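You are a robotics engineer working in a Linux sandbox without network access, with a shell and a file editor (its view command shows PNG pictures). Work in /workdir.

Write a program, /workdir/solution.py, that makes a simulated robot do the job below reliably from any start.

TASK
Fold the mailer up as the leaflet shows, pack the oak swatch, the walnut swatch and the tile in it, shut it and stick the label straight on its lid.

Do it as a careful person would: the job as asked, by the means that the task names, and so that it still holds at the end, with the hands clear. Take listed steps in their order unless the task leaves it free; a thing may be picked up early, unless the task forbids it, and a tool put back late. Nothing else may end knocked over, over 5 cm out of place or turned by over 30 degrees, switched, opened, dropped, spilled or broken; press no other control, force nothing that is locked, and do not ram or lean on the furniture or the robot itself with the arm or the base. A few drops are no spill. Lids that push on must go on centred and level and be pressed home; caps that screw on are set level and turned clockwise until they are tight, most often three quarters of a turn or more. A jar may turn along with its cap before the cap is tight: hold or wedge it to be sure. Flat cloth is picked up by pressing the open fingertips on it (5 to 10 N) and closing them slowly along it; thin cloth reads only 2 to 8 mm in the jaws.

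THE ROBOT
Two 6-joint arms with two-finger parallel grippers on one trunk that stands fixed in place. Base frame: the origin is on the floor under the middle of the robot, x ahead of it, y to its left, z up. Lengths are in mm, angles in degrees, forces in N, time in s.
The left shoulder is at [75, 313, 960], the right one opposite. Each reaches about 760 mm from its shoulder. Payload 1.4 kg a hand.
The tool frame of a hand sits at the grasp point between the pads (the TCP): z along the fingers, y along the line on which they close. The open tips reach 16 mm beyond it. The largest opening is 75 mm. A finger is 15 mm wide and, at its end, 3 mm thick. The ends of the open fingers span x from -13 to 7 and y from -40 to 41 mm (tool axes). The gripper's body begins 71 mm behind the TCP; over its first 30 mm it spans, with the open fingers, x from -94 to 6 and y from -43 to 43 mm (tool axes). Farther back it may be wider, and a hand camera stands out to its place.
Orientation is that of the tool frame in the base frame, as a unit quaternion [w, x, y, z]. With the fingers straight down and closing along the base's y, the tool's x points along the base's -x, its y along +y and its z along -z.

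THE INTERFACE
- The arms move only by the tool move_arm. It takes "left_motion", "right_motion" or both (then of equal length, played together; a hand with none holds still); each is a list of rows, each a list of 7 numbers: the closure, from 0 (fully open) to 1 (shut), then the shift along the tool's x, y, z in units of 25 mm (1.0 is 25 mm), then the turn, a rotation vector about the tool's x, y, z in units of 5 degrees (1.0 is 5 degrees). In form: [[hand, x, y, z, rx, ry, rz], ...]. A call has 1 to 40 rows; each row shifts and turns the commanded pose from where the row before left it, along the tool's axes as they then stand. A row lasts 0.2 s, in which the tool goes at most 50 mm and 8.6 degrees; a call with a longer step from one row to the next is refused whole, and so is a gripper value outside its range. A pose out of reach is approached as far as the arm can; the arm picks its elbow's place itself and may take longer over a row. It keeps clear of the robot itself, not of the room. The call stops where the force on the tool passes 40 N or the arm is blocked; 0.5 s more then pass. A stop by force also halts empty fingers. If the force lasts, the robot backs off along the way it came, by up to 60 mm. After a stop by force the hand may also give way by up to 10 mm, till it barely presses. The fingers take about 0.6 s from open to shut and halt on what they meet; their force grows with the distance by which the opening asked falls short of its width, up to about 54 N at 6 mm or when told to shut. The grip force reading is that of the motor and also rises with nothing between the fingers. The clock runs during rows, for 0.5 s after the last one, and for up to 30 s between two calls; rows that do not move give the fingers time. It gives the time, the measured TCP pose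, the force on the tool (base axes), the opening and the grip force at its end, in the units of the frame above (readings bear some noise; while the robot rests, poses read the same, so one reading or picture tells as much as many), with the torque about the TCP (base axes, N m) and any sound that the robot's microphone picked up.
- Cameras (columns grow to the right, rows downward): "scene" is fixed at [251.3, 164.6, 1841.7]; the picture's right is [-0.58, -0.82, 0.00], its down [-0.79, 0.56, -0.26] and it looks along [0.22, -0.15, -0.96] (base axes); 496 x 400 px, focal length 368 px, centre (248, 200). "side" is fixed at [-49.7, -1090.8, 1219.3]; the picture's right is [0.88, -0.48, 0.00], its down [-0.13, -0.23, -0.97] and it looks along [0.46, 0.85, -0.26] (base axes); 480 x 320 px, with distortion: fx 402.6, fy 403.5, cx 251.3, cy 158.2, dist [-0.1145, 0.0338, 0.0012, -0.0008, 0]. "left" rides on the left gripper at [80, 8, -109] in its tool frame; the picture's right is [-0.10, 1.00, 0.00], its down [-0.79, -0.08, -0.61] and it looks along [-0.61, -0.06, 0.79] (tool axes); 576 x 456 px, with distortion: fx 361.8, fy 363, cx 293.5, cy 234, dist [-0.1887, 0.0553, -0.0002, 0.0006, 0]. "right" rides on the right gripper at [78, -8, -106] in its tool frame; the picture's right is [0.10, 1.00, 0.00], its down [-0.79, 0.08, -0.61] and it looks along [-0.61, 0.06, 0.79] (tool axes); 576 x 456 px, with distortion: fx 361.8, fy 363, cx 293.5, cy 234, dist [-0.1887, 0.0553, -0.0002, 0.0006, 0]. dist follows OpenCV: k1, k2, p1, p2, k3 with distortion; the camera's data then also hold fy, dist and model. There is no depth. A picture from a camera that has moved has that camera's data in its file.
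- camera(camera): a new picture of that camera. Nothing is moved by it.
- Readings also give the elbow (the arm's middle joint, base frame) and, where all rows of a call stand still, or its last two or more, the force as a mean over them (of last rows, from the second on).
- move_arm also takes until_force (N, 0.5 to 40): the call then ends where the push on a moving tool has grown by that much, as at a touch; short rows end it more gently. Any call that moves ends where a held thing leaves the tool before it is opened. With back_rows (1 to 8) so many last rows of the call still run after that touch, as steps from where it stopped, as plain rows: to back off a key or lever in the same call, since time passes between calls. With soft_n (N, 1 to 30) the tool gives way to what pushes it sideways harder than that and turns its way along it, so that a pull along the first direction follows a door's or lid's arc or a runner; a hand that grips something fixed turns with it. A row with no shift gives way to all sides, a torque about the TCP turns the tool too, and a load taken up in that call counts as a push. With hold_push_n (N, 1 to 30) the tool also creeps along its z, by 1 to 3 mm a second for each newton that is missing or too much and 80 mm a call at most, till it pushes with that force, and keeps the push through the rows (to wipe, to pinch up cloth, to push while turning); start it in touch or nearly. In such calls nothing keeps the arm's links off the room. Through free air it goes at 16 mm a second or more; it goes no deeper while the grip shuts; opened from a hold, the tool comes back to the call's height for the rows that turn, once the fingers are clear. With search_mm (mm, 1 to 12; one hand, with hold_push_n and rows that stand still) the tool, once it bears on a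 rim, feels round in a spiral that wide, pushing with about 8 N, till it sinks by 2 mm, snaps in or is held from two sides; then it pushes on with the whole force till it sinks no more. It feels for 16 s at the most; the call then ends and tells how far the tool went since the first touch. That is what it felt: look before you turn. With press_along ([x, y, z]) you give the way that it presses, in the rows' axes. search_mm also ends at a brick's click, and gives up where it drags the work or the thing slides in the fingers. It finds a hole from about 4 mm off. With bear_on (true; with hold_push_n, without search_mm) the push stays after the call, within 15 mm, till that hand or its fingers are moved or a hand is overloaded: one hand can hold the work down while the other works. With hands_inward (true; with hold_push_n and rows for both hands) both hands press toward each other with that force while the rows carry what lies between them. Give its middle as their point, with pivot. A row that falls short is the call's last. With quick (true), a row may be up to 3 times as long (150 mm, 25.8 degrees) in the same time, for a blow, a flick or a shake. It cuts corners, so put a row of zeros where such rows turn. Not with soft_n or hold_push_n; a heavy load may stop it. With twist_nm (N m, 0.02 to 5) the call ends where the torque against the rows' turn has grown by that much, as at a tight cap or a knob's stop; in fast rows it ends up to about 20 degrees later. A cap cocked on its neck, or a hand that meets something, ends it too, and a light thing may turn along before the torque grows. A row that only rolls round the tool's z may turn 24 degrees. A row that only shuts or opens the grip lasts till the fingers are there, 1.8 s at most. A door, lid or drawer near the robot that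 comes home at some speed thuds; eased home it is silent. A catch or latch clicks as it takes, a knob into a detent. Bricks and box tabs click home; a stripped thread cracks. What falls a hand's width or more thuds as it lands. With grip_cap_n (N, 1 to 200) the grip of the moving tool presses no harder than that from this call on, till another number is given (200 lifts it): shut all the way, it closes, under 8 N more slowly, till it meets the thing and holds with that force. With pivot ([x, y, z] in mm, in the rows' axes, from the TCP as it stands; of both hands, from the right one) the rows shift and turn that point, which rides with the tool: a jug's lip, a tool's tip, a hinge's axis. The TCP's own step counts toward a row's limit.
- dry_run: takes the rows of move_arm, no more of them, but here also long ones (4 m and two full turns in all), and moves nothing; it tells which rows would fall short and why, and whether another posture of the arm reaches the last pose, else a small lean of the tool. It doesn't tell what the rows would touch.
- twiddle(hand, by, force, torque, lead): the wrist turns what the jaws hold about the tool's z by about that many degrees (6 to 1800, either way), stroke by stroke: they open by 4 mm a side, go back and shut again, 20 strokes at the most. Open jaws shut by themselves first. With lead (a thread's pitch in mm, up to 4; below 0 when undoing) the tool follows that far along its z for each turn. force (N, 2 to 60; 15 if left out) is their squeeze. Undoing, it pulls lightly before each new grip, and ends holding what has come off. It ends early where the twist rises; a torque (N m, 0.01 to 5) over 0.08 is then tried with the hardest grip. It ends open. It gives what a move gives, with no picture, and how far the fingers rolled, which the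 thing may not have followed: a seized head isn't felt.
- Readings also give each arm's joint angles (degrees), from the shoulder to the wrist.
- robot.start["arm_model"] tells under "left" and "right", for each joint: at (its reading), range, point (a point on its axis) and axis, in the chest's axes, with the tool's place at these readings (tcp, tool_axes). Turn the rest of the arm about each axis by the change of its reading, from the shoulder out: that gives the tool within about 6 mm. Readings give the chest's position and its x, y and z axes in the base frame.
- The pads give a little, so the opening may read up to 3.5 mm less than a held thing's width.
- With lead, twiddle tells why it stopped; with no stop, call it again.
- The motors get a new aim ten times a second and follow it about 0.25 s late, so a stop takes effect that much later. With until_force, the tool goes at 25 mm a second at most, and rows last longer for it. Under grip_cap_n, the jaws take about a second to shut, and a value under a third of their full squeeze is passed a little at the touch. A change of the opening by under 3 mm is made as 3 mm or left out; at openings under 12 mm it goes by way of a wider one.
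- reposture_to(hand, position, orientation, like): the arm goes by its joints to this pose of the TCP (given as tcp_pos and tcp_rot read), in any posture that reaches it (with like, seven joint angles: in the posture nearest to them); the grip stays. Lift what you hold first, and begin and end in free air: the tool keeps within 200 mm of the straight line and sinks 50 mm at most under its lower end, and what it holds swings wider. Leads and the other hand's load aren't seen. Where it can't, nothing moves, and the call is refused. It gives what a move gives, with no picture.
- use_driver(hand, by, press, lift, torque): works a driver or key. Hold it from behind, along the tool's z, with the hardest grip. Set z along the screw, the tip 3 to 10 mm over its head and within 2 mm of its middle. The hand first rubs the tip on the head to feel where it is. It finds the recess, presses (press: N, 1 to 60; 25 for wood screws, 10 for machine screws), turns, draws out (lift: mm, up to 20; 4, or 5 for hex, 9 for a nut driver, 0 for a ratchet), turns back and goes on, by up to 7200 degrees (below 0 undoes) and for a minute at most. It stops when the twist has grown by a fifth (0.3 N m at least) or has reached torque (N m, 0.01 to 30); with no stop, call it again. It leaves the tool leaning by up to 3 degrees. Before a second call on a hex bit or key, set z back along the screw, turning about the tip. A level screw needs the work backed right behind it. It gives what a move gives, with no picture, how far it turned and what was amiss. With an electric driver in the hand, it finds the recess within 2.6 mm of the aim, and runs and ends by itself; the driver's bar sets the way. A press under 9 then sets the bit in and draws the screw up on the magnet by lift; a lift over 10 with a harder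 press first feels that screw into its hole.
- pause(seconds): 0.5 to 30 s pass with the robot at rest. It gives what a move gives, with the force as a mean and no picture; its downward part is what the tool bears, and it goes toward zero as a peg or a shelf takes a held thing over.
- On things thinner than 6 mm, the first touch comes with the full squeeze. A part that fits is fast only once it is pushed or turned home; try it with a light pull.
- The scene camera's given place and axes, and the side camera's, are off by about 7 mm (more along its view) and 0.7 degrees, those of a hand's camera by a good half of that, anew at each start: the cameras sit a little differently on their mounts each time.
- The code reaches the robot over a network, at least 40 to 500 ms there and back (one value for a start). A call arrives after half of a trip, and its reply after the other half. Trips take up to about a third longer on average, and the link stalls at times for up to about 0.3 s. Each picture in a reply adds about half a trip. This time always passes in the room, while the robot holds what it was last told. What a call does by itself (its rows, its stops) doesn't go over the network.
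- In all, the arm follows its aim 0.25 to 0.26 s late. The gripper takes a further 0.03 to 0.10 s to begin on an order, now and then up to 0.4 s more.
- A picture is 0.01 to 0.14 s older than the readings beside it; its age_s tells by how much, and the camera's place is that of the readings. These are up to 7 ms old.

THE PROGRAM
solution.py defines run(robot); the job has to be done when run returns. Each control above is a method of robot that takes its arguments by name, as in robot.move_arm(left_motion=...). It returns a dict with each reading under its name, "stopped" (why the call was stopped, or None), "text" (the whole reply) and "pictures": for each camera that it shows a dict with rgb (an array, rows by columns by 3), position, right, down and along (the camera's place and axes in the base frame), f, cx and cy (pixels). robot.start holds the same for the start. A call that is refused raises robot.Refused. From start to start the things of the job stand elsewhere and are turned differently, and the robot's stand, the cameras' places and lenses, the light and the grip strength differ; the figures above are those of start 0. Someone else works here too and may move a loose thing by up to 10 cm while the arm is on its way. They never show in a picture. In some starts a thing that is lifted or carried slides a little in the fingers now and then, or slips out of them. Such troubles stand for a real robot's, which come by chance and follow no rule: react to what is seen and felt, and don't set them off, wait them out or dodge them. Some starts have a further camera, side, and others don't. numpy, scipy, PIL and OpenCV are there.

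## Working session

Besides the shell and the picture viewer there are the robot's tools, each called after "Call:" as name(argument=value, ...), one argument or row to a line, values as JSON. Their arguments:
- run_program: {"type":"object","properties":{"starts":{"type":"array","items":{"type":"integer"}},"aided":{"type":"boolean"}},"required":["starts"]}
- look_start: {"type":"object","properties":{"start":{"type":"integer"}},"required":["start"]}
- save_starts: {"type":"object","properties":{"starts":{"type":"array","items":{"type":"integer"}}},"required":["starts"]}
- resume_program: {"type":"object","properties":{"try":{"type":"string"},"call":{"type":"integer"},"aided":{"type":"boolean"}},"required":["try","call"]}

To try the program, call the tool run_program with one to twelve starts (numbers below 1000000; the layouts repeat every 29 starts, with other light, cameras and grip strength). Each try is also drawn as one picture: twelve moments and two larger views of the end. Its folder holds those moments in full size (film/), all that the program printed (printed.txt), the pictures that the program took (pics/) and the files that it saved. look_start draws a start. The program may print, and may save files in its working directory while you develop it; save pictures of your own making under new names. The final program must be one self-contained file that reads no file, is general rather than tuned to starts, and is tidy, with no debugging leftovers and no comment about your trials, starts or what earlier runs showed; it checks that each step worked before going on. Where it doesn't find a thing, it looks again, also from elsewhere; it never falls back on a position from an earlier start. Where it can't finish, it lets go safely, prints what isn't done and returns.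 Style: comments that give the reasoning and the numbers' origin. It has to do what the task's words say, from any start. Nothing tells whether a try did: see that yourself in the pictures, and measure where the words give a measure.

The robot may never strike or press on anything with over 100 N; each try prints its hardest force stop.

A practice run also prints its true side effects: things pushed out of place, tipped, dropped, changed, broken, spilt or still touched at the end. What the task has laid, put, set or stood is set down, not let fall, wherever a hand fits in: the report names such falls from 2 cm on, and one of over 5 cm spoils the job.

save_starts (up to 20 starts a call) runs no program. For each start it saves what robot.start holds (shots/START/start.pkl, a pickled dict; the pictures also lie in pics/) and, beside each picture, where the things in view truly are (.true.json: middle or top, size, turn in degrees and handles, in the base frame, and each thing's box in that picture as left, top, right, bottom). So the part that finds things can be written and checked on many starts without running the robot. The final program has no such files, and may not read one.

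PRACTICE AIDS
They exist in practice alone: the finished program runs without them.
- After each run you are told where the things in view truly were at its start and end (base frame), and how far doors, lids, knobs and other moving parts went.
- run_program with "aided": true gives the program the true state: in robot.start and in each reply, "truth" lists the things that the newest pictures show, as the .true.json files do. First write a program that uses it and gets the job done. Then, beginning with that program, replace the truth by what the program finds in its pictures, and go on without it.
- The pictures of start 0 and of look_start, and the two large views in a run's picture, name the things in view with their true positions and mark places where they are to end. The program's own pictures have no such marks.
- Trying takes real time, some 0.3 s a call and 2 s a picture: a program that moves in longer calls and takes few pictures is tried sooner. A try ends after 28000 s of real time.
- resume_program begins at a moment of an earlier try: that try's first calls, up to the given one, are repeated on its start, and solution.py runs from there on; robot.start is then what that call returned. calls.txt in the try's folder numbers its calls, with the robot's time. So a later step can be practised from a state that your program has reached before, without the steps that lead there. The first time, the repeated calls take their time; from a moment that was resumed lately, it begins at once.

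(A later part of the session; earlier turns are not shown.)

```bash
cd /workdir; cat src/b_arm.py; awk 'length>120{print FILENAME": "FNR": "length}' src/[a-w]_*.py
```

```text
# ---------------------------------------------------------------- the arms

# Link lengths and joint ranges as robot.start["arm_model"] gives them.
UPPER_ARM, FOREARM, WRIST, HAND, CRANK = 264.0, (245.0, 60.0), 74.0, 166.3, 44.0
JOINT_RANGE = np.array([[-148, 173], [-88, 118], [15, 175], [-88, 88], [2, 178], [-118, 118]], float)
JOINT_STIFFNESS = np.radians([80, 80, 80, 12, 12, 12])    # N m a degree, from push against sag
LOAD_FLEX = 1.3                 # a link's give under a push, against that fitted for its own weight
TIP = vec(0, 0, 16)             # the middle between the fingertips, from the TCP
TIP_HALF = 7.0                  # half a fingertip's width
FULL_OPENING = 75.0

# What the readings are off by, found anew in every run: joint zeros (6), give of the links under
# their weight (6), turn (3) and shift (3) of the shoulder, turn (3) and shift (3) of the camera.
ERROR_USUAL = np.r_[np.zeros(6), 0, .05, .05, .5, .7, 0, 0, -1, 0, 0, 0, 4, np.zeros(6)]
ERROR_SPREAD = np.r_[1, 1, 1, 3, 3, 3, .01, .1, .1, .4, .5, .01, .7, .7, .7, 12, 8, 8, .4, .4, .4, 5, 5, 7]


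class Pose:
    """A place for the fingertips, with the jaws' opening and the push and moment they are to exert there."""

    def __init__(self, p, R, opening=0.0, push=(0, 0, 0), moment=(0, 0, 0)):
        self.p, self.R, self.opening = np.array(p, float), R, opening
        self.push, self.moment = np.array(push, float), np.array(moment, float)

    def but(self, shift=(0, 0, 0), opening=None, push=(0, 0, 0), moment=(0, 0, 0)):
        return Pose(self.p + shift, self.R, self.opening if opening is None else opening, push, moment)

    def back(self, distance, opening=None):
        return self.but(-distance * self.R[:, 2], opening)

    def swung(self, centre, turned):
        """This pose turned about a point by a rotation vector."""
        R = turn(turned)
        return Pose(centre + R @ (self.p - centre), R @ self.R, self.opening)

    def toward(self, other, t):
        p, opening, push, moment = (getattr(self, name) * (1 - t) + getattr(other, name) * t
                                    for name in ("p", "opening", "push", "moment"))
        return Pose(p, self.R @ turn(t * rotvec(self.R.T @ other.R)), opening, push, moment)


class Arm:
    """One arm's kinematics, as read by its motors and as they truly are."""

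    def __init__(self, name):
        self.name = name
        self.side = 1 if name == "left" else -1
        self.shoulder = vec(60, 300 * self.side, 960)
        self.error = ERROR_USUAL.copy()
        self.q = None           # joint readings
        self.aim = None         # TCP pose last commanded
        self.goal = None        # the Pose that this was meant to give
        self.trim = np.zeros(6)  # added to the joints' aim against friction and load
        self.opening = FULL_OPENING

    def home(self):
        """Out of the other arm's and the scene camera's way."""
        return Pose((290, self.side * 360, 930), tool(-self.side * 20, 10))

    def outward(self, p):
        """The heading from the shoulder to p, and how far that is."""
        return bearing(p - self.shoulder), norm((p - self.shoulder)[:2])

    def chain(self, q):
        """TCP, tool axes and each joint's point and axis."""
        s = -self.side
        R, p = np.eye(3), self.shoulder
        links = (vec(20, 0, 0), Z * UPPER_ARM, vec(FOREARM[0], 0, FOREARM[1]), X * WRIST, X * 0,
                 vec(HAND, 0, -CRANK))
        points, axes = [], []
        for axis, angle, link in zip((s * Z, Y, Y, Y, -s * Z, s * X), q - vec(0, 0, 90, 0, 90, 0), links):
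            points.append(p)
            axes.append(R @ axis)
            R = R @ turn(axis * angle)
            p = p + R @ link
        return p, R @ np.array([-Z, Y, X]).T, np.array(points), np.array(axes)

    def joints(self, p, R):
        """Joint angles that put the TCP there, elbow up; None if it is too far."""
        z = R[:, 2]
        centre = p - HAND * z - CRANK * R[:, 0] - self.shoulder
        swing = bearing(centre)
        out, across = vec(cos(swing), sin(swing), 0), vec(-sin(swing), cos(swing), 0)
        link = z - across * (z @ across)
        if norm(link) < 1e-3:
            return None
        link = unit(link)
        wrist = centre - WRIST * link
        reach, fore = vec(wrist @ out - 20, wrist[2]), norm(FOREARM)
        d = norm(reach)
        if not 60 < d < UPPER_ARM + fore - 0.01:
            return None
        at_shoulder = np.degrees(np.arccos((UPPER_ARM ** 2 + d * d - fore ** 2) / (2 * UPPER_ARM * d)))
        at_elbow = np.degrees(np.arccos((UPPER_ARM ** 2 + fore ** 2 - d * d) / (2 * UPPER_ARM * fore)))
        lift = 90 - bearing(reach) - at_shoulder
        elbow = 180 + bearing(FOREARM) - at_elbow
        pitch = wrap(bearing((link @ out, -link[2])) - lift - elbow + 90)
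        yaw = bearing((z @ link, z @ across))
        rest = np.cross(across, link)
        roll = bearing((rest @ R[:, 0], np.cross(rest, R[:, 0]) @ z))
        s = -self.side
        return vec(s * swing, lift, elbow, pitch, 90 - s * yaw, s * roll)

    def weight_torques(self, q):
        """N m on each joint from about a kilogram each at the elbow, the wrist and the hand."""
        p, R, points, axes = self.chain(q)
        masses = ((points[2], 12, 2), (points[3], 10, 3), (p - R @ vec(CRANK, 0, 90), 9, 6))
        torques = np.zeros(6)
        for place, weight, count in masses:
            torques[:count] += (np.cross(place - points, -Z * weight) * axes).sum(1)[:count] / 1000
        return torques

    def truly(self, q, error=None, torques=None):
        """Where the TCP and the tool axes truly are at these readings."""
        e = self.error if error is None else error
        torques = self.weight_torques(q) if torques is None else torques
        p, R = self.chain(q + e[:6] + e[6:12] * torques)[:2]
        tilt, middle = turn(e[12:15]), vec(400, 0, 800)
        return middle + tilt @ (p - middle) + e[15:18], tilt @ R

    def solve(self, pose, spare=1.0):
        """The readings at which the fingertips truly are at the pose; None if out of reach."""
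        e = self.error
        tilt, middle = turn(e[12:15]), vec(400, 0, 800)
        q = self.joints(middle + tilt.T @ (pose.p - pose.R @ TIP - e[15:18] - middle), tilt.T @ pose.R)
        if q is None:
            return None
        q = q - e[:6] - e[6:12] * self.weight_torques(q)
        return q if self.leeway(q) >= spare else None

    @staticmethod
    def leeway(q):
        return float(min((q - JOINT_RANGE[:, 0]).min(), (JOINT_RANGE[:, 1] - q).min()))

    def load_torques(self, q, pose):
        """N m with which the joints exert the pose's push and moment."""
        p, R, points, axes = self.chain(q)
        return (np.cross(axes, p + R @ TIP - points) @ pose.push + axes @ pose.moment) / 1000

    def flex(self, q, pose):
        """Degrees by which the links give under that load, unseen by the motors."""
        return LOAD_FLEX * self.error[6:12] * self.load_torques(q, pose)

    def yielding(self, q, pose):
        """How far the soft joints must be aimed beyond q to exert that load."""
        return self.load_torques(q, pose) / JOINT_STIFFNESS + self.flex(q, pose)

    def at(self):
        """The fingertips' true pose now."""
        p, R = self.truly(self.q - (self.flex(self.q, self.goal) if self.goal else 0))
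        return Pose(p + R @ TIP, R, self.opening)


def same_length(tracks, extra=0):
    count = max(map(len, tracks.values())) + extra
    return {arm: track + track[-1:] * (count - len(track)) for arm, track in tracks.items()}


class Body:
    """Both arms: turns poses of the fingertips into rows and keeps track of the readings."""

    def __init__(self, robot):
        self.robot, self.heard = robot, ""
        self.left, self.right = self.arms = Arm("left"), Arm("right")
        self.read(robot.start)
        for arm in self.arms:
            self.anchor(arm)

    def other(self, arm):
        return self.right if arm is self.left else self.left

    def read(self, reply):
        self.reply = reply
        self.heard += str(reply.get("heard") or "")
        for arm in self.arms:
            arm.read_pose = np.array(reply[arm.name + "_tcp_pos"]), from_quaternion(reply[arm.name + "_tcp_rot"])
            arm.q = np.delete(reply[arm.name + "_joint angles"], 2)
            arm.opening = reply[arm.name + "_opening"]

    @staticmethod
    def anchor(arm):
        """Rows count from the last commanded pose; after a stop that is where the hand stands."""
        opening, arm.goal = arm.goal.opening if arm.goal else arm.opening, None
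        arm.aim, arm.goal, arm.trim = arm.read_pose, arm.at().but(opening=opening), np.zeros(6)

    def send(self, tracks, **options):
        motions = {}
        for arm, track in tracks.items():
            rows = motions[arm.name + "_motion"] = []
            for q, opening in track:
                (p0, R0), (p1, R1) = arm.aim, arm.chain(q)[:2]
                closure = float(np.clip(1 - opening / FULL_OPENING, 0, 1))
                rows.append([closure, *(R0.T @ (p1 - p0) / 25).tolist(), *(rotvec(R0.T @ R1) / 5).tolist()])
                arm.aim = p1, R1
        self.read(self.robot.move_arm(**motions, **options))

    def shortfall(self, arm):
        """By how many mm the last call's rows were out of the arm's reach."""
        said = " ".join(str(text) for key, text in self.reply.items() if arm.name in key and "out of reach" in key)
        return max(map(float, re.findall(r"short by ([\d.]+) mm", said)), default=np.inf) + .1 if said else 0

    def play(self, tracks, rest=0, patience=3, **options):
        """Send each arm through its list of (joint aims, opening). True if it got to the end, or nearly."""
        tracks = same_length(tracks, rest)
        count = max(map(len, tracks.values()))
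        for first in range(0, count, 40):
            self.send({arm: track[first:first + 40] for arm, track in tracks.items()}, **options)
            why = self.reply["stopped"] or ""
            row = re.search(r"row (\d+)", why)
            if row and patience and "blocked" not in why:
                # A brief knock, or card sliding out between the fingers, ends a call and makes both arms let up.
                return self.carry_on(tracks, first + max(int(row[1]) - 2, 0), self.arms, patience - 1)
            short = [arm for arm in tracks if self.shortfall(arm)]
            if why or any(self.shortfall(arm) > 25 for arm in short):
                for arm in self.arms if why else short:
                    self.anchor(arm)
                return False
            for arm in short:
                arm.aim = arm.read_pose
            if short and first + 40 < count:
                return self.carry_on(tracks, first + 40, short, patience)
        return True

    def carry_on(self, tracks, row, behind, patience):
        """Go on from that row, once the arms that have fallen behind have caught up."""
        ahead, catching_up = {}, {}
        for arm in self.arms:
            ahead[arm] = tracks[arm][row:] if arm in tracks else [(arm.joints(*arm.aim), arm.goal.opening)]
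            if arm in behind:
                arm.aim = arm.read_pose
            aim, opening = ahead[arm][0]
            catching_up[arm] = [(q, opening) for q in self.between(arm, arm.joints(*arm.aim), aim, 15)]
        return self.play({arm: track + ahead[arm] for arm, track in same_length(catching_up).items()}, 0, patience)

    def track(self, arm, poses, step):
        """Joint aims along straight lines through the poses, at most step mm a row."""
        track, here = [], arm.goal
        q = arm.joints(*arm.aim)
        for goal in poses:
            count = int(np.ceil(max(1, norm(goal.p - here.p) / step, norm(rotvec(here.R.T @ goal.R)) / 7,
                                    norm(goal.push - here.push) / 5)))
            for i in range(1, count + 1):
                pose = here.toward(goal, i / count)
                aim = arm.solve(pose, spare=0)
                if aim is None:
                    raise Trouble("the %s hand can't reach %s" % (arm.name, np.round(pose.p)))
                aim = aim + arm.yielding(aim, pose) + arm.trim
                track += [(a, pose.opening) for a in self.between(arm, q, aim)]
                q = aim
            here = goal
        arm.goal = here
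        return track

    @staticmethod
    def between(arm, q0, q1, step=45, angle=8):
        """Joint aims from q0 to q1, close enough for the limits of a row (50 mm, 8.6 degrees)."""
        count = 1
        while True:
            aims = [q0 + (q1 - q0) * i / count for i in range(count + 1)]
            poses = [arm.chain(q)[:2] for q in aims]
            worst = max(max(norm(b[0] - a[0]) / step, norm(rotvec(a[1].T @ b[1])) / angle)
                        for a, b in zip(poses, poses[1:]))
            if worst <= 1:
                return aims[1:]
            count = max(count + 1, int(np.ceil(count * worst)))

    def move(self, arm, *poses, step=25, rest=0, **options):
        """Straight lines through the poses."""
        return self.play({arm: self.track(arm, poses, step)}, rest, **options)

    def move_both(self, goals, step=25, rest=0):
        """Straight lines for each arm, in step with each other."""
        tracks = {arm: self.track(arm, poses, step) for arm, poses in goals.items()}
        count = max(map(len, tracks.values()))
        return self.play({arm: [track[i * len(track) // count] for i in range(count)]
                          for arm, track in tracks.items()}, rest)

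    def swing(self, arm, *poses, rest=0):
        """Through free air by the joints, which can't run into a joint's limit on the way."""
        q, track = arm.joints(*arm.aim), []
        for pose in poses:
            aim = arm.solve(pose, spare=0)
            if aim is None:
                raise Trouble("the %s hand can't reach %s" % (arm.name, np.round(pose.p)))
            track += [(a, pose.opening) for a in self.between(arm, q, aim)]
            q = aim
        arm.goal, arm.trim = poses[-1], np.zeros(6)
        return self.play({arm: track}, rest)

    def pause(self, seconds):
        self.read(self.robot.pause(seconds=seconds))

    def settle(self, *arms, within=1.2, rounds=4, only=np.eye(3), most=25):
        """Aim beyond the goal by what friction and load keep the tips short of it; returns what is left.

        Tips that bear on something are only corrected along the given directions."""
        def miss(arm):
            return np.transpose(only) @ (only @ (arm.goal.p - arm.at().p))

        for _ in range(rounds):
            short = {arm: miss(arm) for arm in arms if norm(miss(arm)) > within}
            for arm, way in short.items():
                here = arm.at()
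                wanted = arm.solve(Pose(here.p + way * min(1, most / norm(way)), arm.goal.R), spare=-3)
                now = arm.solve(here, spare=-3)
                if wanted is not None and now is not None:
                    trim = arm.trim + wanted - now
                    # At some 4 mm a newton, 35 mm keep the push on whatever blocks the tips under 10 N.
                    arm.trim = trim * min(1, 35 / max(norm(arm.chain(now + trim)[0] - arm.chain(now)[0]), 1))
            if not short or not self.move_both({arm: [arm.goal] for arm in short}, rest=1):
                break
        return max(norm(miss(arm)) for arm in arms)
src/f_find.py: 129: 121
src/f_find.py: 155: 123
src/f_state.py: 24: 128
src/f_state.py: 40: 123
src/f_state.py: 47: 130
src/f_state.py: 80: 122
src/f_state.py: 86: 124
src/f_state.py: 89: 124
src/f_state.py: 101: 126
src/f_state.py: 141: 131
src/f_state.py: 147: 121
src/g_look.py: 291: 124
src/g_look.py: 294: 125
src/i_fold.py: 135: 124
src/i_fold.py: 210: 121
src/k_shut.py: 49: 122
src/k_shut.py: 136: 121
src/l_label.py: 112: 127
src/l_label.py: 130: 129
src/m_job.py: 117: 121
```

```bash
cd /workdir; cat src/g_look.py src/l_label.py
```

```text
# ---------------------------------------------------------------- looking

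ASIDE = ((190, 550), (60, 600))     # x and y at which the left hand hides nothing; the right one stands opposite
LID_TOP = 65.0


class Looker(Hands):
    """Finds the things, and finds out how far the robot's readings are off."""

    def __init__(self, robot):
        super().__init__(robot)
        self.scene_error, self.calibrated = np.zeros(6), False
        self.label, self.laid = None, None      # Boxes of the label: on the feeder, and on the lid
        self.doubted = {}                       # name: the place at which the hand's camera missed a sample
        self.unchecked = False                  # whether the mailer is to be looked at before a hand goes down to it

    def picture(self, camera):
        return self.robot.camera(camera=camera)["pictures"][camera]

    def scene(self):
        view = View(self.picture("scene")).nudged(self.scene_error)
        view.hide(np.vstack([whole_arm(arm) for arm in self.body.arms]), 8 if self.calibrated else 18)
        take_table_colour(view, TABLE_TOP)
        return view

    def hand_view(self, arm):
        view = HandView(self.picture(arm.name), arm)
        view.hide(whole_arm(self.body.other(arm)), 8)
        take_table_colour(view, TABLE_TOP)
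        return view

    def stand_aside(self, x, y):
        """Both hands high up beside the table, where they hide least of it."""
        tracks = {}
        for arm in self.body.arms:
            arm.goal, arm.trim = Pose((x, arm.side * y, 990), tool(0), FULL_OPENING), np.zeros(6)
            tracks[arm] = [(q, FULL_OPENING) for q in self.body.between(arm, arm.joints(*arm.aim), arm.solve(arm.goal))]
        self.body.play(tracks, rest=1)

    def survey(self):
        """Table, flat blank, leaflet, feeder and samples. What the arms hide shows once they stand elsewhere."""
        room = self.room
        room.things, room.mailer, self.label = {}, None, None
        for place in ASIDE:
            self.stand_aside(*place)
            view, z = self.scene(), room.top if room.table else TABLE_TOP
            if not room.mailer:
                table, blank = find_table(view, z), find_blank(view, z)
                if not table or not blank:
                    continue
                room.table, room.mailer = table, fit_flat(view, blank)
                far_strip = Box(table.centre + (220, 0, 180), (260, TABLE[1], 320))
                room.things["leaflet"] = find_leaflet(view, table, room.mailer) or far_strip
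            self.spot_missing(view, .4)
            if not self.missing():
                break
        if not room.mailer:
            raise Trouble("the flat mailer is nowhere to be seen")

    def missing(self):
        return ([name for name in SAMPLES if name not in self.room.things and name not in self.packed]
                + ["label"] * (not self.label and not self.label_grip and not self.laid))

    def spot_missing(self, view, hidden):
        if "label" in self.missing():
            self.spot_label(view, hidden)
        for name in SAMPLES:
            if name in self.missing():
                self.spot_sample(view, name, hidden)

    def ground(self, view, height):
        """The whole table, at that height over it."""
        table = self.room.table
        return Ground(view, vec(*table.centre[:2], self.room.top + height), table.half[:2] + 20, 3.5)

    def spot_label(self, view, hidden=.05):
        """Put the feeder down in the room if the view shows the label on it."""
        label, score = find_label(self.ground(view, FEEDER[2] - 1))
        if score > .62 and hidden_share(view, label, 40) < hidden and norm(self.mailer.own(label.centre)) > 130:
            self.label = label = fit_top(view, whiteness(view), label, (5, 3, 2)) or label
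            self.room.things["feeder"] = Box(label.centre + label.axes @ (0, FEEDER_BEHIND, 1 - FEEDER[2] / 2), FEEDER,
                                             label.axes)

    def spot_sample(self, view, name, hidden=.05):
        """Put the sample down in the room if the view shows it lying on the table."""
        room, ground = self.room, self.ground(view, SAMPLE[2])
        fixed = {key: box for key, box in room.things.items() if key not in SAMPLES}
        box, score = find_sample(ground, name, ground.bare(room.table, self.mailer, fixed))
        if score > .5 and hidden_share(view, box, 8) < hidden:
            likeness = sample_likeness(view.warmth - view.table_warmth, view.grey / view.table_grey, name)
            room.things[name] = fit_top(view, view.masked(likeness), box, (5, 3)) or box

    def viewpoints(self, arm, count):
        """Poses over the blank, as unlike as can be, from which the camera has much of its rim in clear view."""
        lens, pool = self.hand_view(arm), []
        rim, outward = (each[OUTER_RIM] @ self.mailer.axes.T for each in (RIM_PLACE, RIM_NORMAL))
        for x, y, height, heading, tilt, lean in np.random.default_rng(0).uniform(
                (300, -90, 70, -25, -15, -30), (560, 260, 190, 115, 50, 35), (900, 6)):
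            pose = Pose((x, arm.side * y, self.room.top + height), tool(-arm.side * heading, tilt, arm.side * lean),
                        FULL_OPENING)
            q = arm.solve(pose, spare=8)
            if q is None:
                continue
            # The fingers stand in the lower 60 % of the picture.
            off = np.abs(lens.foreseen(q).pixels(self.mailer.origin + rim) - lens.centre * (1, .45))
            seen = outward[(off < lens.centre * (.92, .38)).all(1), :2]
            if np.linalg.eigvalsh(seen.T @ seen)[0] > 22 and self.room.margin(arm, [pose]) > 30:
                pool.append((q / (20, 15, 20, 25, 25, 45), pose))
        chosen = pool[:1]
        while 0 < len(chosen) < min(count, len(pool)):
            chosen.append(max(pool, key=lambda each: min(norm(each[0] - other[0]) for other in chosen)))
        return [pose for _, pose in sorted(chosen, key=lambda each: each[0][5])]

    def sight(self, arm):
        """Pictures of the blank from one hand: the sightings, and where its own fingers show."""
        sightings, fingers = [], []
        for pose in self.viewpoints(arm, 11):
            try:
                self.room.travel(arm, pose, 20, 39)
            except Trouble:
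                continue
            view = self.hand_view(arm)
            fit = sight_blank(view, self.mailer, vec(30, 30, 30, 10, 10, 10))
            if fit:
                sightings.append((view, view.nudged(fit[0]), fit[1]))
            fingers.append(finger_pixels(view.light, view.own_fingers(arm.error)))
        self.go_home(arm)
        fingers = [each for each in fingers if each is not None]
        if len(sightings) < 5 or not fingers:
            raise Trouble("the %s hand's camera doesn't make out the blank" % arm.name)
        return sightings, (sightings[0][0], np.median(fingers, 0))

    def calibrate(self):
        """The blank is the yardstick: each hand looks at it in many postures, then the scene camera does."""
        before = self.mailer
        seen = {arm: self.sight(arm) for arm in self.body.arms}
        view = self.scene()
        after = fit_flat(view, before)
        if strokes_between(before, after) > .03:
            raise Trouble("the blank was moved while the hands looked at it")
        mailer = calibrate([each for sightings, _ in seen.values() for each in sightings],
                           {arm: fingers for arm, (_, fingers) in seen.items()}, before)
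        fit = sight_blank(view, mailer, 3 * view.doubt)
        if not fit:
            raise Trouble("the scene camera doesn't make out the blank")
        self.scene_error, self.calibrated = fit[0], True
        self.room.table.centre[2] += mailer.origin[2] - self.room.top
        for arm in self.body.arms:
            self.body.anchor(arm)

    def aimed(self, place, target, heading=None):
        """The hand at that place, with the target in the clear part of its camera's picture."""
        heading, tilt = bearing(target - place) if heading is None else heading, 0
        for _ in range(4):
            way = (target - place - tool(heading, tilt) @ (80, 0, -125)) @ turn(Z * heading)
            tilt = bearing((-way[2], way[0])) - 17
        return Pose(place, tool(heading, tilt, bearing((-way[2], way[1]))), FULL_OPENING)

    def get_bearings(self):
        for tries_left in (2, 1, 0):
            self.survey()
            try:
                self.calibrate()
                break
            except Trouble:
                if not tries_left:
                    raise
                self.withdraw()
        self.survey()
        self.look(())

    def view_from(self, arm, place, target, heading=None):
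        """Take a hand to where its camera sees the target. False if there is no way."""
        pose = self.aimed(vec(*place), target, heading)
        try:
            self.room.travel(arm, pose.but(opening=0) if arm is self.right and self.label_grip else pose)
        except Trouble:
            return False
        return True

    def go_looking(self):
        """Both hands to where they see the mailer from either side and leave it in the scene camera's view."""
        waiting = list(self.body.arms)
        for _ in range(3):
            waiting = [arm for arm in waiting if not self.view_from(arm, (330, 260 * arm.side, 980), self.middle())]
            if len(waiting) == 2 or waiting and _:
                self.withdraw()

    def middle(self):
        return self.mailer.point(0, 15, 30)

    def close_views(self):
        views = []
        for arm in self.body.arms[:1 + (not self.label_grip)]:
            if self.view_from(arm, self.middle() + (-45, 95 * arm.side, 215), self.middle(), -25 * arm.side):
                views.append(self.hand_view(arm))
                self.view_from(arm, (330, 260 * arm.side, 980), self.middle())
        return views

    def look(self, bent):
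        """Find out where everything is now. bent names the creases that the hands have been at."""
        self.go_looking()
        views = [self.scene()] + [self.hand_view(arm) for arm in self.body.arms]
        expected, open_box = self.mailer, len(latched(self.mailer)) == 12 and self.mailer.angles["lid"] < 20
        self.room.mailer, share = fit_mailer(views, expected, bent, range(-30, 31, 3))
        if bent or open_box or share < SURE:
            views += self.close_views()
            self.room.mailer, share = fit_mailer(views, self.mailer, bent, [0])
        if share < SURE:
            again = fit_mailer(views, expected, CREASES, range(0, 360, 6))
            self.room.mailer, share = max((self.mailer, share), again, key=lambda each: each[1])
        if share < .55:
            raise Trouble("the mailer doesn't lie on its floor, or can't be made out")
        if self.mailer.angles["lid"] < 20:
            self.spot_samples(views)
        if self.mailer.angles["lid"] > 80:
            self.spot_laid_label(views[0])
        if not self.label_grip and not self.laid:
            self.spot_label(views[0])

    def spot_samples(self, views):
        """A sample that doesn't show is taken to be hidden where it was; that is checked before it is gripped."""
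        mailer = self.mailer
        for name in SAMPLES:
            box, score = find_packed(views, mailer, name) if len(latched(mailer)) == 12 else (None, 0)
            if score > .33:
                self.packed[name] = Box(mailer.own(box.centre), SAMPLE, mailer.axes.T @ box.axes)
                self.room.things.pop(name, None)
            else:
                self.spot_sample(views[0], name)
                if name in self.room.things:
                    self.packed.pop(name, None)

    def spot_laid_label(self, view):
        label, score = find_label(Ground(view, self.mailer.point(0, 0, LID_TOP), (150, 150), 2))
        if score > .55 and np.abs(self.mailer.own(label.centre)).max() < 90:
            square = Box(label.centre, LABEL, turn(Z * (self.mailer.yaw + wrap(label.yaw - self.mailer.yaw, 90))))
            self.laid = fit_top(view, whiteness(view), square, (5, 3, 2)) or square

    def view_of(self, arm, target):
        """A picture of that spot from the hand's camera; None if the hand finds no way there."""
        for height, aside, back in product((240, 190), (0, 50, -50, 100, -100), (130, 60, 240)):
            place = target + Z * height - back * turn(Z * (arm.outward(target)[0] + aside))[:, 0]
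            if self.room.margin(arm, [self.aimed(place, target)]) > 20 and self.view_from(arm, place, target):
                return self.hand_view(arm)
        return None

    def search(self):
        """Look for what is missing: with the hands out of the scene camera's way, then with their own cameras."""
        room = self.room
        for arm in self.body.arms:
            self.view_from(arm, (ASIDE[0][0], arm.side * ASIDE[0][1], 990), vec(330, arm.side * 480, room.top))
        views = [self.scene()]
        self.spot_missing(views[0], .05)
        rows = (450, 200, -200, -450)[::-1 if self.missing() == ["label"] else 1]
        for y, x in product(rows, room.edge + vec(70, 190, 310, 430)):
            view = self.missing() and self.view_of(self.left if y > 0 else self.right, vec(x, y, room.top))
            if view:
                views.append(view)
                self.spot_missing(view, .05)
        for hidden, view in product((.2, .4, .6), views):
            self.spot_missing(view, hidden)
        self.go_looking()
        if self.missing():
            raise Trouble("the %s is nowhere to be seen" % self.missing()[0])

    def travel(self, arm, pose):
        """Someone may move the mailer while a hand is on its way to it."""
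        self.room.travel(arm, pose)
        if self.unchecked:
            self.unchecked, view = False, self.scene()
            sightings = [Sighting(view)]
            here, other = (refine(sightings, start, CREASES, reaches) for start, reaches in (
                (self.mailer, (3, 2)), (place_mailer(view, self.mailer, range(-30, 31, 3)), (12, 8, 5, 3))))
            if strokes_between(self.mailer, other) > .1 and merit(sightings, other) > merit(sightings, here) + 100:
                self.room.mailer = other
                raise Trouble("the mailer has been moved")

    def withdraw(self):
        """After a mishap: set down a sample that is still held, let go of the card, and back away."""
        self.unchecked = False
        for arm in self.body.arms:
            self.body.anchor(arm)
        if self.taken_from and self.left.opening > SAMPLE[1] - 6:
            with suppress(Trouble):
                self.travel(self.left, self.taken_from.but(Z * 40, 0))
                self.set_down(self.taken_from.but(opening=0), 60)
        self.taken_from = None
        for arm in self.body.arms:
            here = arm.at().but(opening=0 if arm is self.right and self.label_grip else min(arm.opening + 25, FULL_OPENING))
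            if here.p[2] < self.room.top + 220:
                ways = [[here, here.back(50), here.back(50).but(Z * 30)], [here, here.but(Z * 50)], [here]]
                way = next(way for way in ways if len(way) == 1 or all(arm.solve(pose, spare=1) is not None for pose in way))
                with suppress(Trouble):
                    self.body.move(arm, here, rest=2, grip_cap_n=200)
                    self.body.move(arm, *way, step=12)

# ---------------------------------------------------------------- the label

PEEL_EDGE = -11.5       # where the label leaves the feeder, from its middle; 24 mm stand out
CORNER = vec(31, 11)    # the fingertips hold it this far beside its middle, and this far from that line
LABEL_U = 20.0


class LabelGrip:
    """Jaws above and below a near corner of the label (end 1: the right one).

    The camera is on their right (side 1) or left, and skew turns them in their own plane."""

    def __init__(self, end, side, skew):
        self.end, self.side, self.skew = end, side, skew

    def holding(self, label, slope, opening=0.0):
        """The label lies flat but for that corner, which is bent up by the slope."""
        place = vec(self.end * CORNER[0], PEEL_EDGE - CORNER[1] * cos(slope), CORNER[1] * sin(slope))
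        return Pose(label.centre + label.axes @ place,
                    tool(label.yaw + 90 + 90 * self.side, self.skew, self.side * (slope - 90)), opening)

    def taking(self, label, slope):
        """Before the label, with the lower fingertip under it, gripping it, peeling it, and clear of the feeder."""
        grip, axes = self.holding(label, slope), label.axes * (self.end, 1, 1)
        lower = label.centre + axes @ (CORNER[0], PEEL_EDGE - CORNER[1] - 2, -7)
        under = Pose(lower + 15 * grip.R[:, 1] * np.sign(grip.R[2, 1]), grip.R, 30)
        peeled = grip.swung(label.centre + axes @ (24, 0, 0), -14 * self.end * axes[:, 1])
        return [under.but(axes @ (0, -30, 0)), under, grip, peeled,
                peeled.but(axes @ (-12, 0, 40)), peeled.but(axes @ (-20, 0, 85))]

    def laying(self, label, slope):
        """The label slopes straight out of the jaws, so its far edge touches first; then it is let down flat."""
        edge, R = label.centre + label.axes @ (0, LABEL[1] / 2, 0), self.holding(label, slope).R

        def hanging(angle):
            hinge = edge + (LABEL[1] / 2 - PEEL_EDGE) * label.axes @ (0, -cos(angle), sin(angle))
            return Pose(self.holding(label, slope).p + hinge - label.centre - PEEL_EDGE * label.axes[:, 1], R)

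        return [hanging(slope).but(Z * 45)] + [hanging(angle) for angle in np.linspace(slope + 6, 0, 6)]


class Labeller(Shutter):
    """The leaflet's step 8."""

    def label_place(self):
        """As in the leaflet: a little to the right of the lid's middle, to be read from the front."""
        return Box(self.mailer.point(LABEL_U, 4, LID_TOP), LABEL, self.mailer.axes)

    def laying_slope(self, grip):
        """The flattest slope at which the hand can lay the label, or None."""
        return next((slope for slope in (22, 28, 35, 42, 50)
                     if self.room.margin(self.right, grip.laying(self.label_place(), slope), ("lid",)) > 3), None)

    def take_label(self, label):
        """Peel the label off by a corner. Pulled by the middle or straight out, it takes the feeder along."""
        arm, best = self.right, (0, None, None)
        options = product(((-1, -15), (-1, -30), (-1, -38), (1, 0), (1, 15)), (25, 33, 42, 52, 62))
        for (side, skew), slope in sorted(options, key=lambda each: abs(each[0][1] + 15) + abs(each[1] - 33)):
            grip = LabelGrip(1, side, skew)
            margin = self.room.margin(arm, grip.taking(label, slope), ("feeder",))
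            if margin > best[0] and self.laying_slope(grip):
                best = margin, grip, slope
            if best[0] > 14:
                break
        _, grip, slope = best
        if not grip:
            raise Trouble("the label is out of reach")
        before, under, held, *away = grip.taking(label, slope)
        self.approach(arm, before, label.axes @ (0, -10, 25))
        self.move(arm, under, step=8, rest=1)
        self.body.settle(arm, within=1.5)
        self.move(arm, under.toward(held, .5), held, step=3, rest=2)
        self.label_grip = grip
        self.move(arm, *[pose.but(push=Z * 1.5) for pose in away], step=4, rest=1)

    def label_slip(self, grip, slope):
        """By what shift and turn the label is off in the jaws, as the left hand's camera sees it."""
        held, label = self.right.at(), self.label_place()
        # It sticks out of the jaws and droops by about 7 degrees.
        axes = held.R @ grip.holding(label, slope).R.T @ label.axes @ turn(-X * (slope + 7))
        corner = vec(grip.end * CORNER[0], PEEL_EDGE - CORNER[1], 0)
        hanging = Box(held.p - axes @ corner, LABEL, axes)
        for place in ((-20, 50, 200), (-45, 95, 215)):
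            if self.view_from(self.left, self.middle() + place, self.middle() + Z * 60, -25):
                view = self.hand_view(self.left)
                seen = fit_top(view, whiteness(view, 7), hanging, (30, 22, 14, 8, 4, 3), (8, 8, 5, 15, 10, 15))
                if seen:
                    slid = (seen.centre + seen.axes @ corner - held.p) @ seen.axes
                    return label.axes @ (slid * (1, 1, 0)), rotvec(axes.T @ seen.axes)[2]
        on_feeder, self.label = self.label, None
        self.spot_label(self.scene(), .5)
        if self.label:
            self.label_grip = None
            raise Trouble("the label has stayed on the feeder")
        self.label = on_feeder
        return np.zeros(3), 0

    def lay_label(self, grip):
        """Lay the label down, pin it with the left hand and draw the right one out from under its corner."""
        arm, place = self.right, self.label_place()
        slope = self.laying_slope(grip) or 35
        self.approach(arm, grip.laying(place, slope)[0], Z * 30)
        shift, swivel = self.label_slip(grip, slope)
        # Up to 2 degrees and 8 mm of what is seen may be due to the label's curl.
        swivel, shift = swivel * (abs(swivel) > 2), shift * (norm(shift) > 8)
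        pinched = grip.holding(place, slope).p
        _, *down = [pose.swung(pinched, -Z * swivel).but(-shift) for pose in grip.laying(place, slope)]
        self.move(arm, down[0], step=8, rest=1)
        self.body.settle(arm, within=1)
        self.move(arm, *down[1:], step=3, rest=1)
        self.press({self.left: bearing_on(self.mailer.point(LABEL_U - 18, 8, LID_TOP), tool(self.mailer.yaw - 20, 42), -Z)}, 8)
        up = arm.goal.R[:, 1] * np.sign(arm.goal.R[2, 1])
        free = arm.goal.but(up * 7, 14)
        self.label_grip = self.label = None
        self.move(arm, free, rest=1)
        self.move(arm, free.but(place.axes @ (0, -30, 3)), free.but(place.axes @ (20, -45, 30)), step=6)
        self.lift_off(self.left)

    def smooth_label(self):
        """Press it on all over, from the middle outward. Rubbing would push the light box about."""
        arm, label = self.left, self.laid or self.label_place()

        def dab(u, v):
            return bearing_on(label.centre + label.axes @ (u, v, 0), tool(self.mailer.yaw + 45, 24), -Z)

        self.approach(arm, dab(0, 0).but(Z * 16), Z * 20, within=2)
        for u, v in product((0, 16, 32, -16, -32), (0, 24, -24)):
            pose = dab(u, v)
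            self.move(arm, arm.goal.but(), arm.goal.but(Z * (pose.p[2] + 24 - arm.goal.p[2])), pose.but(Z * 16), step=10, rest=2)
            self.move(arm, pose, pose.but(push=-Z * 10), step=4, rest=2)
        self.lift_off(arm)
        self.done["smoothed"] += 1

    def stick_label(self):
        if not self.label_grip:
            self.take_label(self.label)
        self.lay_label(self.label_grip)
```

```bash
cd /workdir; cat src/f_state.py src/f_find.py
```

```text
# ---------------------------------------------------------------- how far the mailer is folded


def borne_by(name):
    """The panel and all that hang on it."""
    return [name] + [each for child in CREASES if PANELS[child][0] == name for each in borne_by(child)]


BORNE = np.array([[each in borne_by(name) for each in NAMES] for name in CREASES])
SIDES = ("left", "right")
TUCKED = 64         # degrees: a lid stays farther down than this only with its flaps inside the walls
SURE = .72          # a good fit finds 80 to 95 % of the rim that should show


class Sighting:
    """A view made ready for matching the mailer's edges."""

    def __init__(self, view):
        self.view, self.shift = view, np.zeros(2)       # shift: the pixels by which the camera's place is off
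        self.card = view.masked(view.warmth / CARD_WARMTH)
        dx, dy = (np.stack([cv2.Sobel(image, -1, *order) / 8 for image in (np.log(view.grey), view.warmth)])
                  for order in ((1, 0), (0, 1)))
        self.energy = np.dstack([view.masked(cv2.GaussianBlur(each.sum(0), (0, 0), 1)) for each in (dx * dx, dx * dy, dy * dy)])

    def scale(self, mailer):
        """Pixels to a millimetre."""
        return self.view.focal[0] / norm(mailer.origin - self.view.eye)

    def edges(self, mailer, reach):
        """The visible rim, how far off the picture has each point's edge, and how plainly (0 to 1)."""
        rim, reach = visible_rim(self.view, mailer), np.ceil(2 * reach * self.scale(mailer)) / 2
        pixels, (x, y) = rim.pixels + self.shift, rim.normals.T
        offsets = np.arange(-reach, reach + .01, .5)
        energy = sample(self.energy, pixels[:, None] + rim.normals[:, None] * offsets[:, None])
        across = np.sqrt(np.abs(np.einsum("nij,jn->ni", energy, [x * x, 2 * x * y, y * y])))
        line, strength = find_peaks(across, offsets)
        step, fall = find_steps(self.card, pixels, rim.normals, reach)
        # Grain and corrugation change the brightness by up to 2 % a pixel, a change of shading by 6 %.
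        plain = np.where(rim.free, np.maximum(ramp(fall, .2, .5), .5 * ramp(strength, .02, .06)), ramp(strength, .02, .06))
        return rim, np.where(rim.free & (fall > .35), step, line), plain

    def support(self, mailer):
        """For each panel, the millimetres of its rim that should show, and of those that do."""
        rim, _, plain = self.edges(mailer, 1.5)
        length = np.isfinite(plain) * rim.length / self.scale(mailer)
        return np.array([np.bincount(RIM_OWNER[rim.index], each, len(NAMES)) for each in (length, length * np.nan_to_num(plain))])


def support(sightings, mailer):
    return sum(each.support(mailer) for each in sightings)


def merit(sightings, mailer):
    expected, found = support(sightings, mailer).sum(1)
    return found - .55 * expected


def place_mailer(view, mailer, yaws):
    """Where near by its shape, as the scene camera would see it, best covers what is brown."""
    ground, best = Ground(view, mailer.origin, (500, 500), 4), (-np.inf, mailer)
    brown = ramp(ground.warm, .08, .18)
    for yaw in yaws:
        turned, outlines = mailer.shifted(0, 0, yaw), []
        for name, R, t in zip(NAMES, *turned.frames()):
            rays = np.array(PANELS[name][3]) @ R[:, :2].T + t - view.eye
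            outlines.append((view.eye - mailer.origin + rays * (mailer.origin[2] - view.eye[2]) / rays[:, 2:])[:, :2])
        score, place, _ = ground.match(brown, outlines, [0], 6, near=160)
        best = max(best, (score, Mailer(place, turned.yaw, mailer.angles)), key=lambda each: each[0])
    return best[1]


def refine(sightings, mailer, fixed, reaches):
    """Least squares on the edges: the place, the creases that are not fixed, and each picture's shift."""
    spread = np.r_[20, 20, 20, [.1 if name in fixed else 6 for name in CREASES],
                   np.repeat([each.view.slack for each in sightings], 2)]
    total = np.r_[np.zeros(3 + len(CREASES)), np.concatenate([each.shift for each in sightings])]
    for reach in reaches:
        creases = [Crease(mailer, name) for name in CREASES]
        axes, origins = np.array([Z] + [c.axis for c in creases]), np.array([mailer.origin] + [c.origin for c in creases])
        normal, right = np.diag(spread ** -2.), -total / spread ** 2
        for k, each in enumerate(sightings):
            rim, off, plain = each.edges(mailer, reach)
            places = rim_points(mailer, rim.index, rim.sink)[0]
            pixels = each.view.pixels(places)
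            outward = np.stack([((each.view.pixels(places + axis) - pixels) * rim.normals).sum(1) for axis in (X, Y, Z)], 1)
            rates = np.zeros((len(places), len(spread)))
            rates[:, :2] = outward[:, :2]
            rates[:, 2:3 + len(CREASES)] = np.radians((np.cross(axes, places[:, None] - origins) * outward[:, None]).sum(2))
            rates[:, 3:3 + len(CREASES)] *= BORNE[:, RIM_OWNER[rim.index]].T
            rates[:, 3 + len(CREASES) + 2 * k:][:, :2] = rim.normals
            off = off + ((rim.pixels - pixels) * rim.normals).sum(1) * rim.free
            scale = each.scale(mailer)
            weights = np.nan_to_num(plain ** 2 * np.where(rim.free, 1, .3) * rim.length / (RIM_SPACING * scale)
                                    / (1 + (off / (.5 * reach * scale)) ** 2) / (.4 + scale ** 2))
            rates = np.nan_to_num(rates)
            normal += rates.T @ (weights[:, None] * rates)
            right += rates.T @ (weights * np.nan_to_num(off))
        change = np.linalg.solve(normal, right)
        total += change
        mailer = mailer.shifted(*change[:3]).folded({name: mailer.angles[name] + by for name, by in zip(CREASES, change[3:])})
        for each, shift in zip(sightings, total[3 + len(CREASES):].reshape(-1, 2)):
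            each.shift = shift
    return mailer


def likely_shapes(name):
    """Angles to try for a crease: alone, and with the creases that are bent in one stroke with it."""
    low, high = (-84, TUCKED) if name == "lid" else (-12, 101 if name in ("front", "back") or "outer" in name else 141)
    yield from ({name: angle} for angle in np.arange(low, high, 4.))
    for angle in np.arange(0, 93, 4.):
        if name == "back":
            yield {name: angle, "lid": -.6 * angle}
        elif "outer" in name:
            for top, inner in ((0, 0), (25, 80), (90, 90)):
                yield {name: angle, name.replace("outer", "top"): top, name.replace("outer", "inner"): inner}
        elif name == "lid" and angle >= TUCKED:
            yield {name: angle, "tuck": 176 - angle, "left wing": 90, "right wing": 90}


def scan_crease(sightings, mailer, name):
    """The mailer with that crease as the pictures support it best, if they do so clearly better."""
    shapes = [mailer.folded(shape) for shape in likely_shapes(name)]
    merits = [merit(sightings, shape) for shape in shapes]
    return shapes[np.argmax(merits)] if max(merits) > merit(sightings, mailer) + 15 else mailer


def latched(mailer):
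    """The creases that the side walls' tabs hold square."""
    angle, held = mailer.angles, []
    for side in SIDES:
        if angle[side + " outer"] > 78 and angle[side + " top"] + angle[side + " inner"] > 150:
            held += [side + part for part in (" outer", " top", " inner", " front ear", " back ear")]
    return held + ["front", "back"] * (len(held) == 10)


def settled(mailer, bent):
    """The creases that need no measuring: latched, out of sight, or in a side wall that still lies flat."""
    names = latched(mailer)
    names += [side + part for side in SIDES for part in (" top", " inner") if abs(mailer.angles[side + " outer"]) < 15]
    return [name for name in names if name not in bent] + ["tuck", "left wing", "right wing"] * int(mailer.angles["lid"] >= TUCKED)


def fit_mailer(views, guess, bent, yaws):
    """The mailer as the views show it (the first is the scene camera's), and the share of its rim found."""
    sightings = [Sighting(view) for view in views]
    starts = [refine(sightings, start, CREASES, (12, 8, 5, 3)) for start in (guess, place_mailer(views[0], guess, yaws))]
    mailer = max(starts, key=lambda start: merit(sightings, start))
    for doubtful in (bent, ()):
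        mailer = refine(sightings, mailer, settled(mailer, bent) + list(doubtful), (5, 4, 3))
        for name in CREASES:
            expected, found = support(sightings, mailer)[:, NAMES.index(name)]
            if name not in settled(mailer, bent) and (name in doubtful or found < .6 * expected - 10):
                mailer = scan_crease(sightings, mailer, name)
    mailer = refine(sightings, mailer, settled(mailer, bent), (4, 3, 2.5, 2.5))
    expected, found = support(sightings, mailer).sum(1)
    return mailer.folded(dict.fromkeys(latched(mailer), 90.)), found / max(expected, 1)

# ---------------------------------------------------------------- finding things

SAMPLES = ("oak swatch", "walnut swatch", "tile")
SAMPLE, LABEL, FEEDER, TABLE = vec(70, 45, 16), vec(80, 70, .3), vec(120, 118, 76), vec(700, 1300, 40)
FEEDER_BEHIND = 48      # its middle from the label's, toward the label's top line
TABLE_TOP = 740.0       # to begin with; the hand cameras measure it


def ramp(x, zero, one):
    return np.clip((x - zero) / (one - zero), 0, 1)


def rectangle(size, centre=(0, 0)):
    return np.array([(-1, -1), (1, -1), (1, 1), (-1, 1)]) * size[:2] / 2 + centre


class Ground:
    """A picture laid out on a level plane, with its colours taken relative to the bare table's."""

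    def __init__(self, view, centre, half, cell):
        x, y = (middle + np.arange(-reach, reach + cell / 2, cell) for middle, reach in zip(centre, half))
        self.points = np.stack([*np.meshgrid(x, y, indexing="ij"), np.full((len(x), len(y)), centre[2])], -1)
        self.view, self.cell, self.pixels = view, cell, view.pixels(self.points)
        self.warm = sample(view.masked(view.warmth), self.pixels) - view.table_warmth
        self.yellow = sample(view.masked(view.yellow), self.pixels) - view.table_yellow
        self.bright = sample(view.masked(view.grey), self.pixels) / view.table_grey

    def bare(self, table, mailer, things):
        """The cells in which the camera should see the table and nothing else that is known."""
        eye, points = self.view.eye, self.points
        rays = (points - eye) / (eye[2] - points[..., 2:])
        taken = mailer.hit(eye, rays.reshape(-1, 3))[0].reshape(points.shape[:2]) >= 0
        for box in things.values():
            for z in np.linspace(-.9, .9, 5) * box.half[2] + box.centre[2]:
                taken |= box.distance(eye + rays * (eye[2] - z)) < 0
        taken = cv2.dilate(taken.astype(np.uint8), np.ones((int(4 / self.cell) * 2 + 1,) * 2)) > 0
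        return ~taken & (np.abs(points - table.centre) < table.half - 4)[..., :2].all(-1)

    def template(self, outlines, yaw):
        reach = int(max(np.linalg.norm(outline, axis=1).max() for outline in outlines) / self.cell) + 8
        mask = np.zeros((2 * reach + 1,) * 2, np.uint8)
        for outline in outlines:
            cells = outline @ turn(Z * yaw)[1::-1, :2].T / self.cell + reach
            cv2.fillPoly(mask, [np.round(cells * 16).astype(np.int32)], 1, shift=4)
        return mask

    def match(self, likeness, outlines, yaws, around=4, near=np.inf):
        """Where the shape is most like the thing, and the cells around it least: score (1 at best), place, yaw.

        The place is no farther from the middle than near."""
        far = np.linalg.norm(self.points - self.points.mean((0, 1)), axis=-1) > near
        signed, best = np.nan_to_num(likeness - .5).astype(np.float32), (-np.inf, None, None)
        for yaw in yaws:
            inside = self.template(outlines, yaw)
            ring = cv2.dilate(inside, cv2.getStructuringElement(cv2.MORPH_ELLIPSE, (2 * around + 1,) * 2)) - inside
            kernel = (inside / inside.sum() - ring / ring.sum()).astype(np.float32)
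            score = cv2.filter2D(signed, -1, kernel, borderType=cv2.BORDER_CONSTANT) - 2 * far
            if score.max() > best[0]:
                best = float(score.max()), self.points[np.unravel_index(score.argmax(), score.shape)], float(yaw)
        return best


def take_table_colour(view, z):
    """The table fills most of the ground before the robot, and is the bluest broad thing on it."""
    x, y = np.meshgrid(np.arange(370, 680, 6.), np.arange(-560, 560, 6.))
    pixels = view.pixels(np.stack([x, y, np.full_like(x, z)], -1))
    warmth, yellow, grey = (sample(view.masked(each), pixels) for each in (view.warmth, view.yellow, view.grey))
    lit = grey > .6 * np.nanpercentile(np.r_[grey.ravel(), 0], 75)
    if lit.sum() < 30:
        warmth, yellow, grey, lit = view.warmth, view.yellow, view.grey, view.light > .5 * np.percentile(view.light, 75)
    bare = lit & (warmth < np.percentile(warmth[lit], 10) + .06)
    view.table_warmth, view.table_yellow, view.table_grey = (np.median(each[bare]) for each in (warmth, yellow, grey))


def whole_table(view, z, cell):
    return Ground(view, vec(560, 0, z), (460, 800), cell)


def find_table(view, z):
    """It stands square to the robot."""
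    ground = whole_table(view, z, 4)
    bare = ramp(ground.warm, .06, .02) * ramp(ground.bright, .5, .7)
    score, place, _ = ground.match(bare, [rectangle(TABLE)], [0], 7)
    return Box(place - Z * TABLE[2] / 2, TABLE) if score > .15 else None


def find_blank(view, z):
    ground = whole_table(view, z, 5)
    outlines = [np.array(panel[3]) for panel in PANELS.values()]
    score, place, yaw = ground.match(ramp(ground.warm, .08, .18), outlines, range(0, 360, 3), 6)
    return Mailer(place, yaw) if score > .55 else None


def find_leaflet(view, table, mailer):
    """The broad patch of paper on the table. It leans back, so its foot is the patch's near edge."""
    ground = whole_table(view, mailer.origin[2], 4)
    paper = (ground.warm > .045) & ground.bare(table, mailer, {})
    paper = cv2.morphologyEx(paper.astype(np.uint8), cv2.MORPH_OPEN, np.ones((17, 17)))
    count, labels, stats, _ = cv2.connectedComponentsWithStats(paper)
    if count < 2:
        return None
    patch = labels == 1 + stats[1:, cv2.CC_STAT_AREA].argmax()
    columns = np.flatnonzero(patch.any(0))
    near = ground.points[patch.argmax(0)[columns], columns]
    axes = turn(-Z * np.degrees(np.arctan(siegelslopes(near[:, 0], near[:, 1])[0])))
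    foot, own = np.median(near @ axes[:, 0]), ground.points[patch] @ axes
    across = own[own[:, 0] < foot + 50, 1]
    # It is 430 mm wide: what is not seen of that may be at either end.
    return Box(axes @ (foot + 120, (across.min() + across.max()) / 2, mailer.origin[2] + 160),
               (250, max(np.ptp(across), 860 - np.ptp(across)) + 16, 320), axes)


def sample_likeness(warm, bright, name):
    """How much each place looks like that sample's top. The woods carry a white sticker."""
    white = ramp(bright, 1.1, 1.35) * ramp(warm, .22, .14)
    oak = ramp(warm, .12, .22) * ramp(bright, .62, .8)
    walnut = ramp(warm, .09, .17) * ramp(bright, .8, .66) * ramp(bright, .24, .34)
    if name == "tile":
        return np.maximum(white, .5 * ramp(warm, .04, .07) * ramp(warm, .22, .14) * ramp(bright, .4, .6))
    return np.maximum(oak if name == "oak swatch" else walnut, .45 * white)


def find_sample(ground, name, free):
    """free marks the cells where it may lie."""
    likeness = np.where(free, sample_likeness(ground.warm, ground.bright, name), 0)
    if name == "tile":
        # Close over its dark flecks.
        closed = cv2.morphologyEx(np.nan_to_num(likeness), cv2.MORPH_CLOSE, np.ones((int(5 / ground.cell) * 2 + 1,) * 2))
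        likeness = np.where(np.isnan(likeness), np.nan, closed)
    score, place, yaw = ground.match(likeness, [rectangle(SAMPLE)], range(0, 180, 5), int(10 / ground.cell))
    return Box(place - Z * SAMPLE[2] / 2, SAMPLE, turn(Z * yaw)), score


def find_packed(views, mailer, name):
    """A sample on the box's floor, from all the views that see in. The floor is as dark as walnut, but more yellow."""
    total, count = 0, 1e-9
    for view in views:
        ground = Ground(view, mailer.point(0, 0, CARD + SAMPLE[2]), (115, 115), 2)
        warm, bright, points = ground.warm, ground.bright, ground.points.reshape(-1, 3)
        white = ramp(warm, .2, .14) * ramp(bright, .6, .8)
        likeness = {"oak swatch": np.maximum(ramp(warm, .26, .31) * ramp(bright, .58, .74), .45 * white),
                    "walnut swatch": np.maximum(ramp(ground.yellow / np.maximum(warm, .1), .56, .46)
                                                * ramp(warm, .13, .19) * ramp(bright, .7, .58), .45 * white),
                    "tile": ramp(warm, .2, .14)}[name]
        seen = (mailer.hit(view.eye, points - view.eye)[1] > 1) & (np.abs(mailer.own(points)) < (84, 54, 60)).all(1)
        seen = seen.reshape(warm.shape) & np.isfinite(warm)
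        total, count = total + np.where(seen, likeness, 0), count + seen
    score, place, yaw = ground.match(total / count, [rectangle(SAMPLE)], range(0, 180, 5), 3)
    return Box(place - Z * SAMPLE[2] / 2, SAMPLE, turn(Z * yaw)), score


def hidden_share(view, box, margin):
    """How much of the box's top, with a margin round it, the robot hides or the picture leaves out."""
    own = np.stack(np.meshgrid(np.linspace(-1, 1, 11), np.linspace(-1, 1, 11), [1]), -1) * (box.half + (margin, margin, 0))
    return np.isnan(sample(view.masked(view.grey), view.pixels(box.centre + own.reshape(-1, 3) @ box.axes.T))).mean()


def whiteness(view, closed=1):
    """Of a label; print that is narrower than so many pixels is closed over."""
    white = ramp(view.grey / view.table_grey, 1.0, 1.4) * ramp(view.warmth - view.table_warmth, .24, .14)
    return view.masked(cv2.morphologyEx(white.astype(np.float32), cv2.MORPH_CLOSE, np.ones((closed, closed))))


def find_label(ground):
    """White, with the bar code at its foot and the dark feeder behind its head."""
    white = cv2.morphologyEx(np.nan_to_num(ramp(ground.bright, 1.15, 1.4) * ramp(ground.warm, .16, .1)),
                             cv2.MORPH_CLOSE, np.ones((int(12 / ground.cell),) * 2))
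    score, place, yaw = ground.match(white, [rectangle(LABEL)], range(0, 180, 3), int(10 / ground.cell))

    def dark(box, behind, size):
        part = Box(box.centre + behind * box.axes[:, 1], (*size, 2), box.axes).distance(ground.points) < 0
        return -np.nan_to_num(ground.bright[part], nan=1).sum() / max(part.sum(), 1)

    turned = [Box(place, LABEL, turn(Z * (yaw + quarter))) for quarter in range(0, 360, 90)]
    return max(turned, key=lambda box: dark(box, 70, (90, 50)) + 2 * dark(box, -17, (50, 14))), score


def fit_top(view, image, box, reaches, doubt=(99, 99, 0, 0, 0, 99)):
    """Shift and turn a box till its top's rim lies where the image falls; None if much of it is not seen.

    doubt is how far off it may be, in mm along and in degrees about its own axes."""
    corners = rectangle(2 * box.half)
    own = np.array([(*(a + (b - a) * t), box.half[2]) for a, b in zip(corners, np.roll(corners, -1, 0))
                    for t in np.linspace(.1, .9, 12)])
    along = np.repeat([X, Y, -X, -Y], 12, 0)

    def moved(x):
        return Box(box.centre + box.axes @ (x * doubt)[:3], 2 * box.half, box.axes @ turn((x * doubt)[3:]))

    def rim(x, offset=0):
        return view.pixels(moved(x).centre + (own + offset) @ moved(x).axes.T)

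    change = np.zeros(6)
    for reach in reaches:
        pixels = rim(change)
        normals = (rim(change, along) - pixels)[:, ::-1] * (1, -1)
        normals *= np.sign(((rim(change, np.cross(along, Z)) - pixels) * normals).sum(1, keepdims=True))
        normals /= np.linalg.norm(normals, axis=1, keepdims=True)
        offsets, falls = find_steps(image, pixels, normals, reach)
        good = np.nan_to_num(falls) > .3
        if np.sum(good.reshape(4, -1).sum(1) >= 4) < 3:
            return None
        found = pixels + offsets[:, None] * normals
        change = least_squares(lambda x: np.r_[np.nan_to_num(((rim(x) - found) * normals).sum(1)[good]), x], change,
                               loss="cauchy", f_scale=reach / 4).x
    return moved(change)
```

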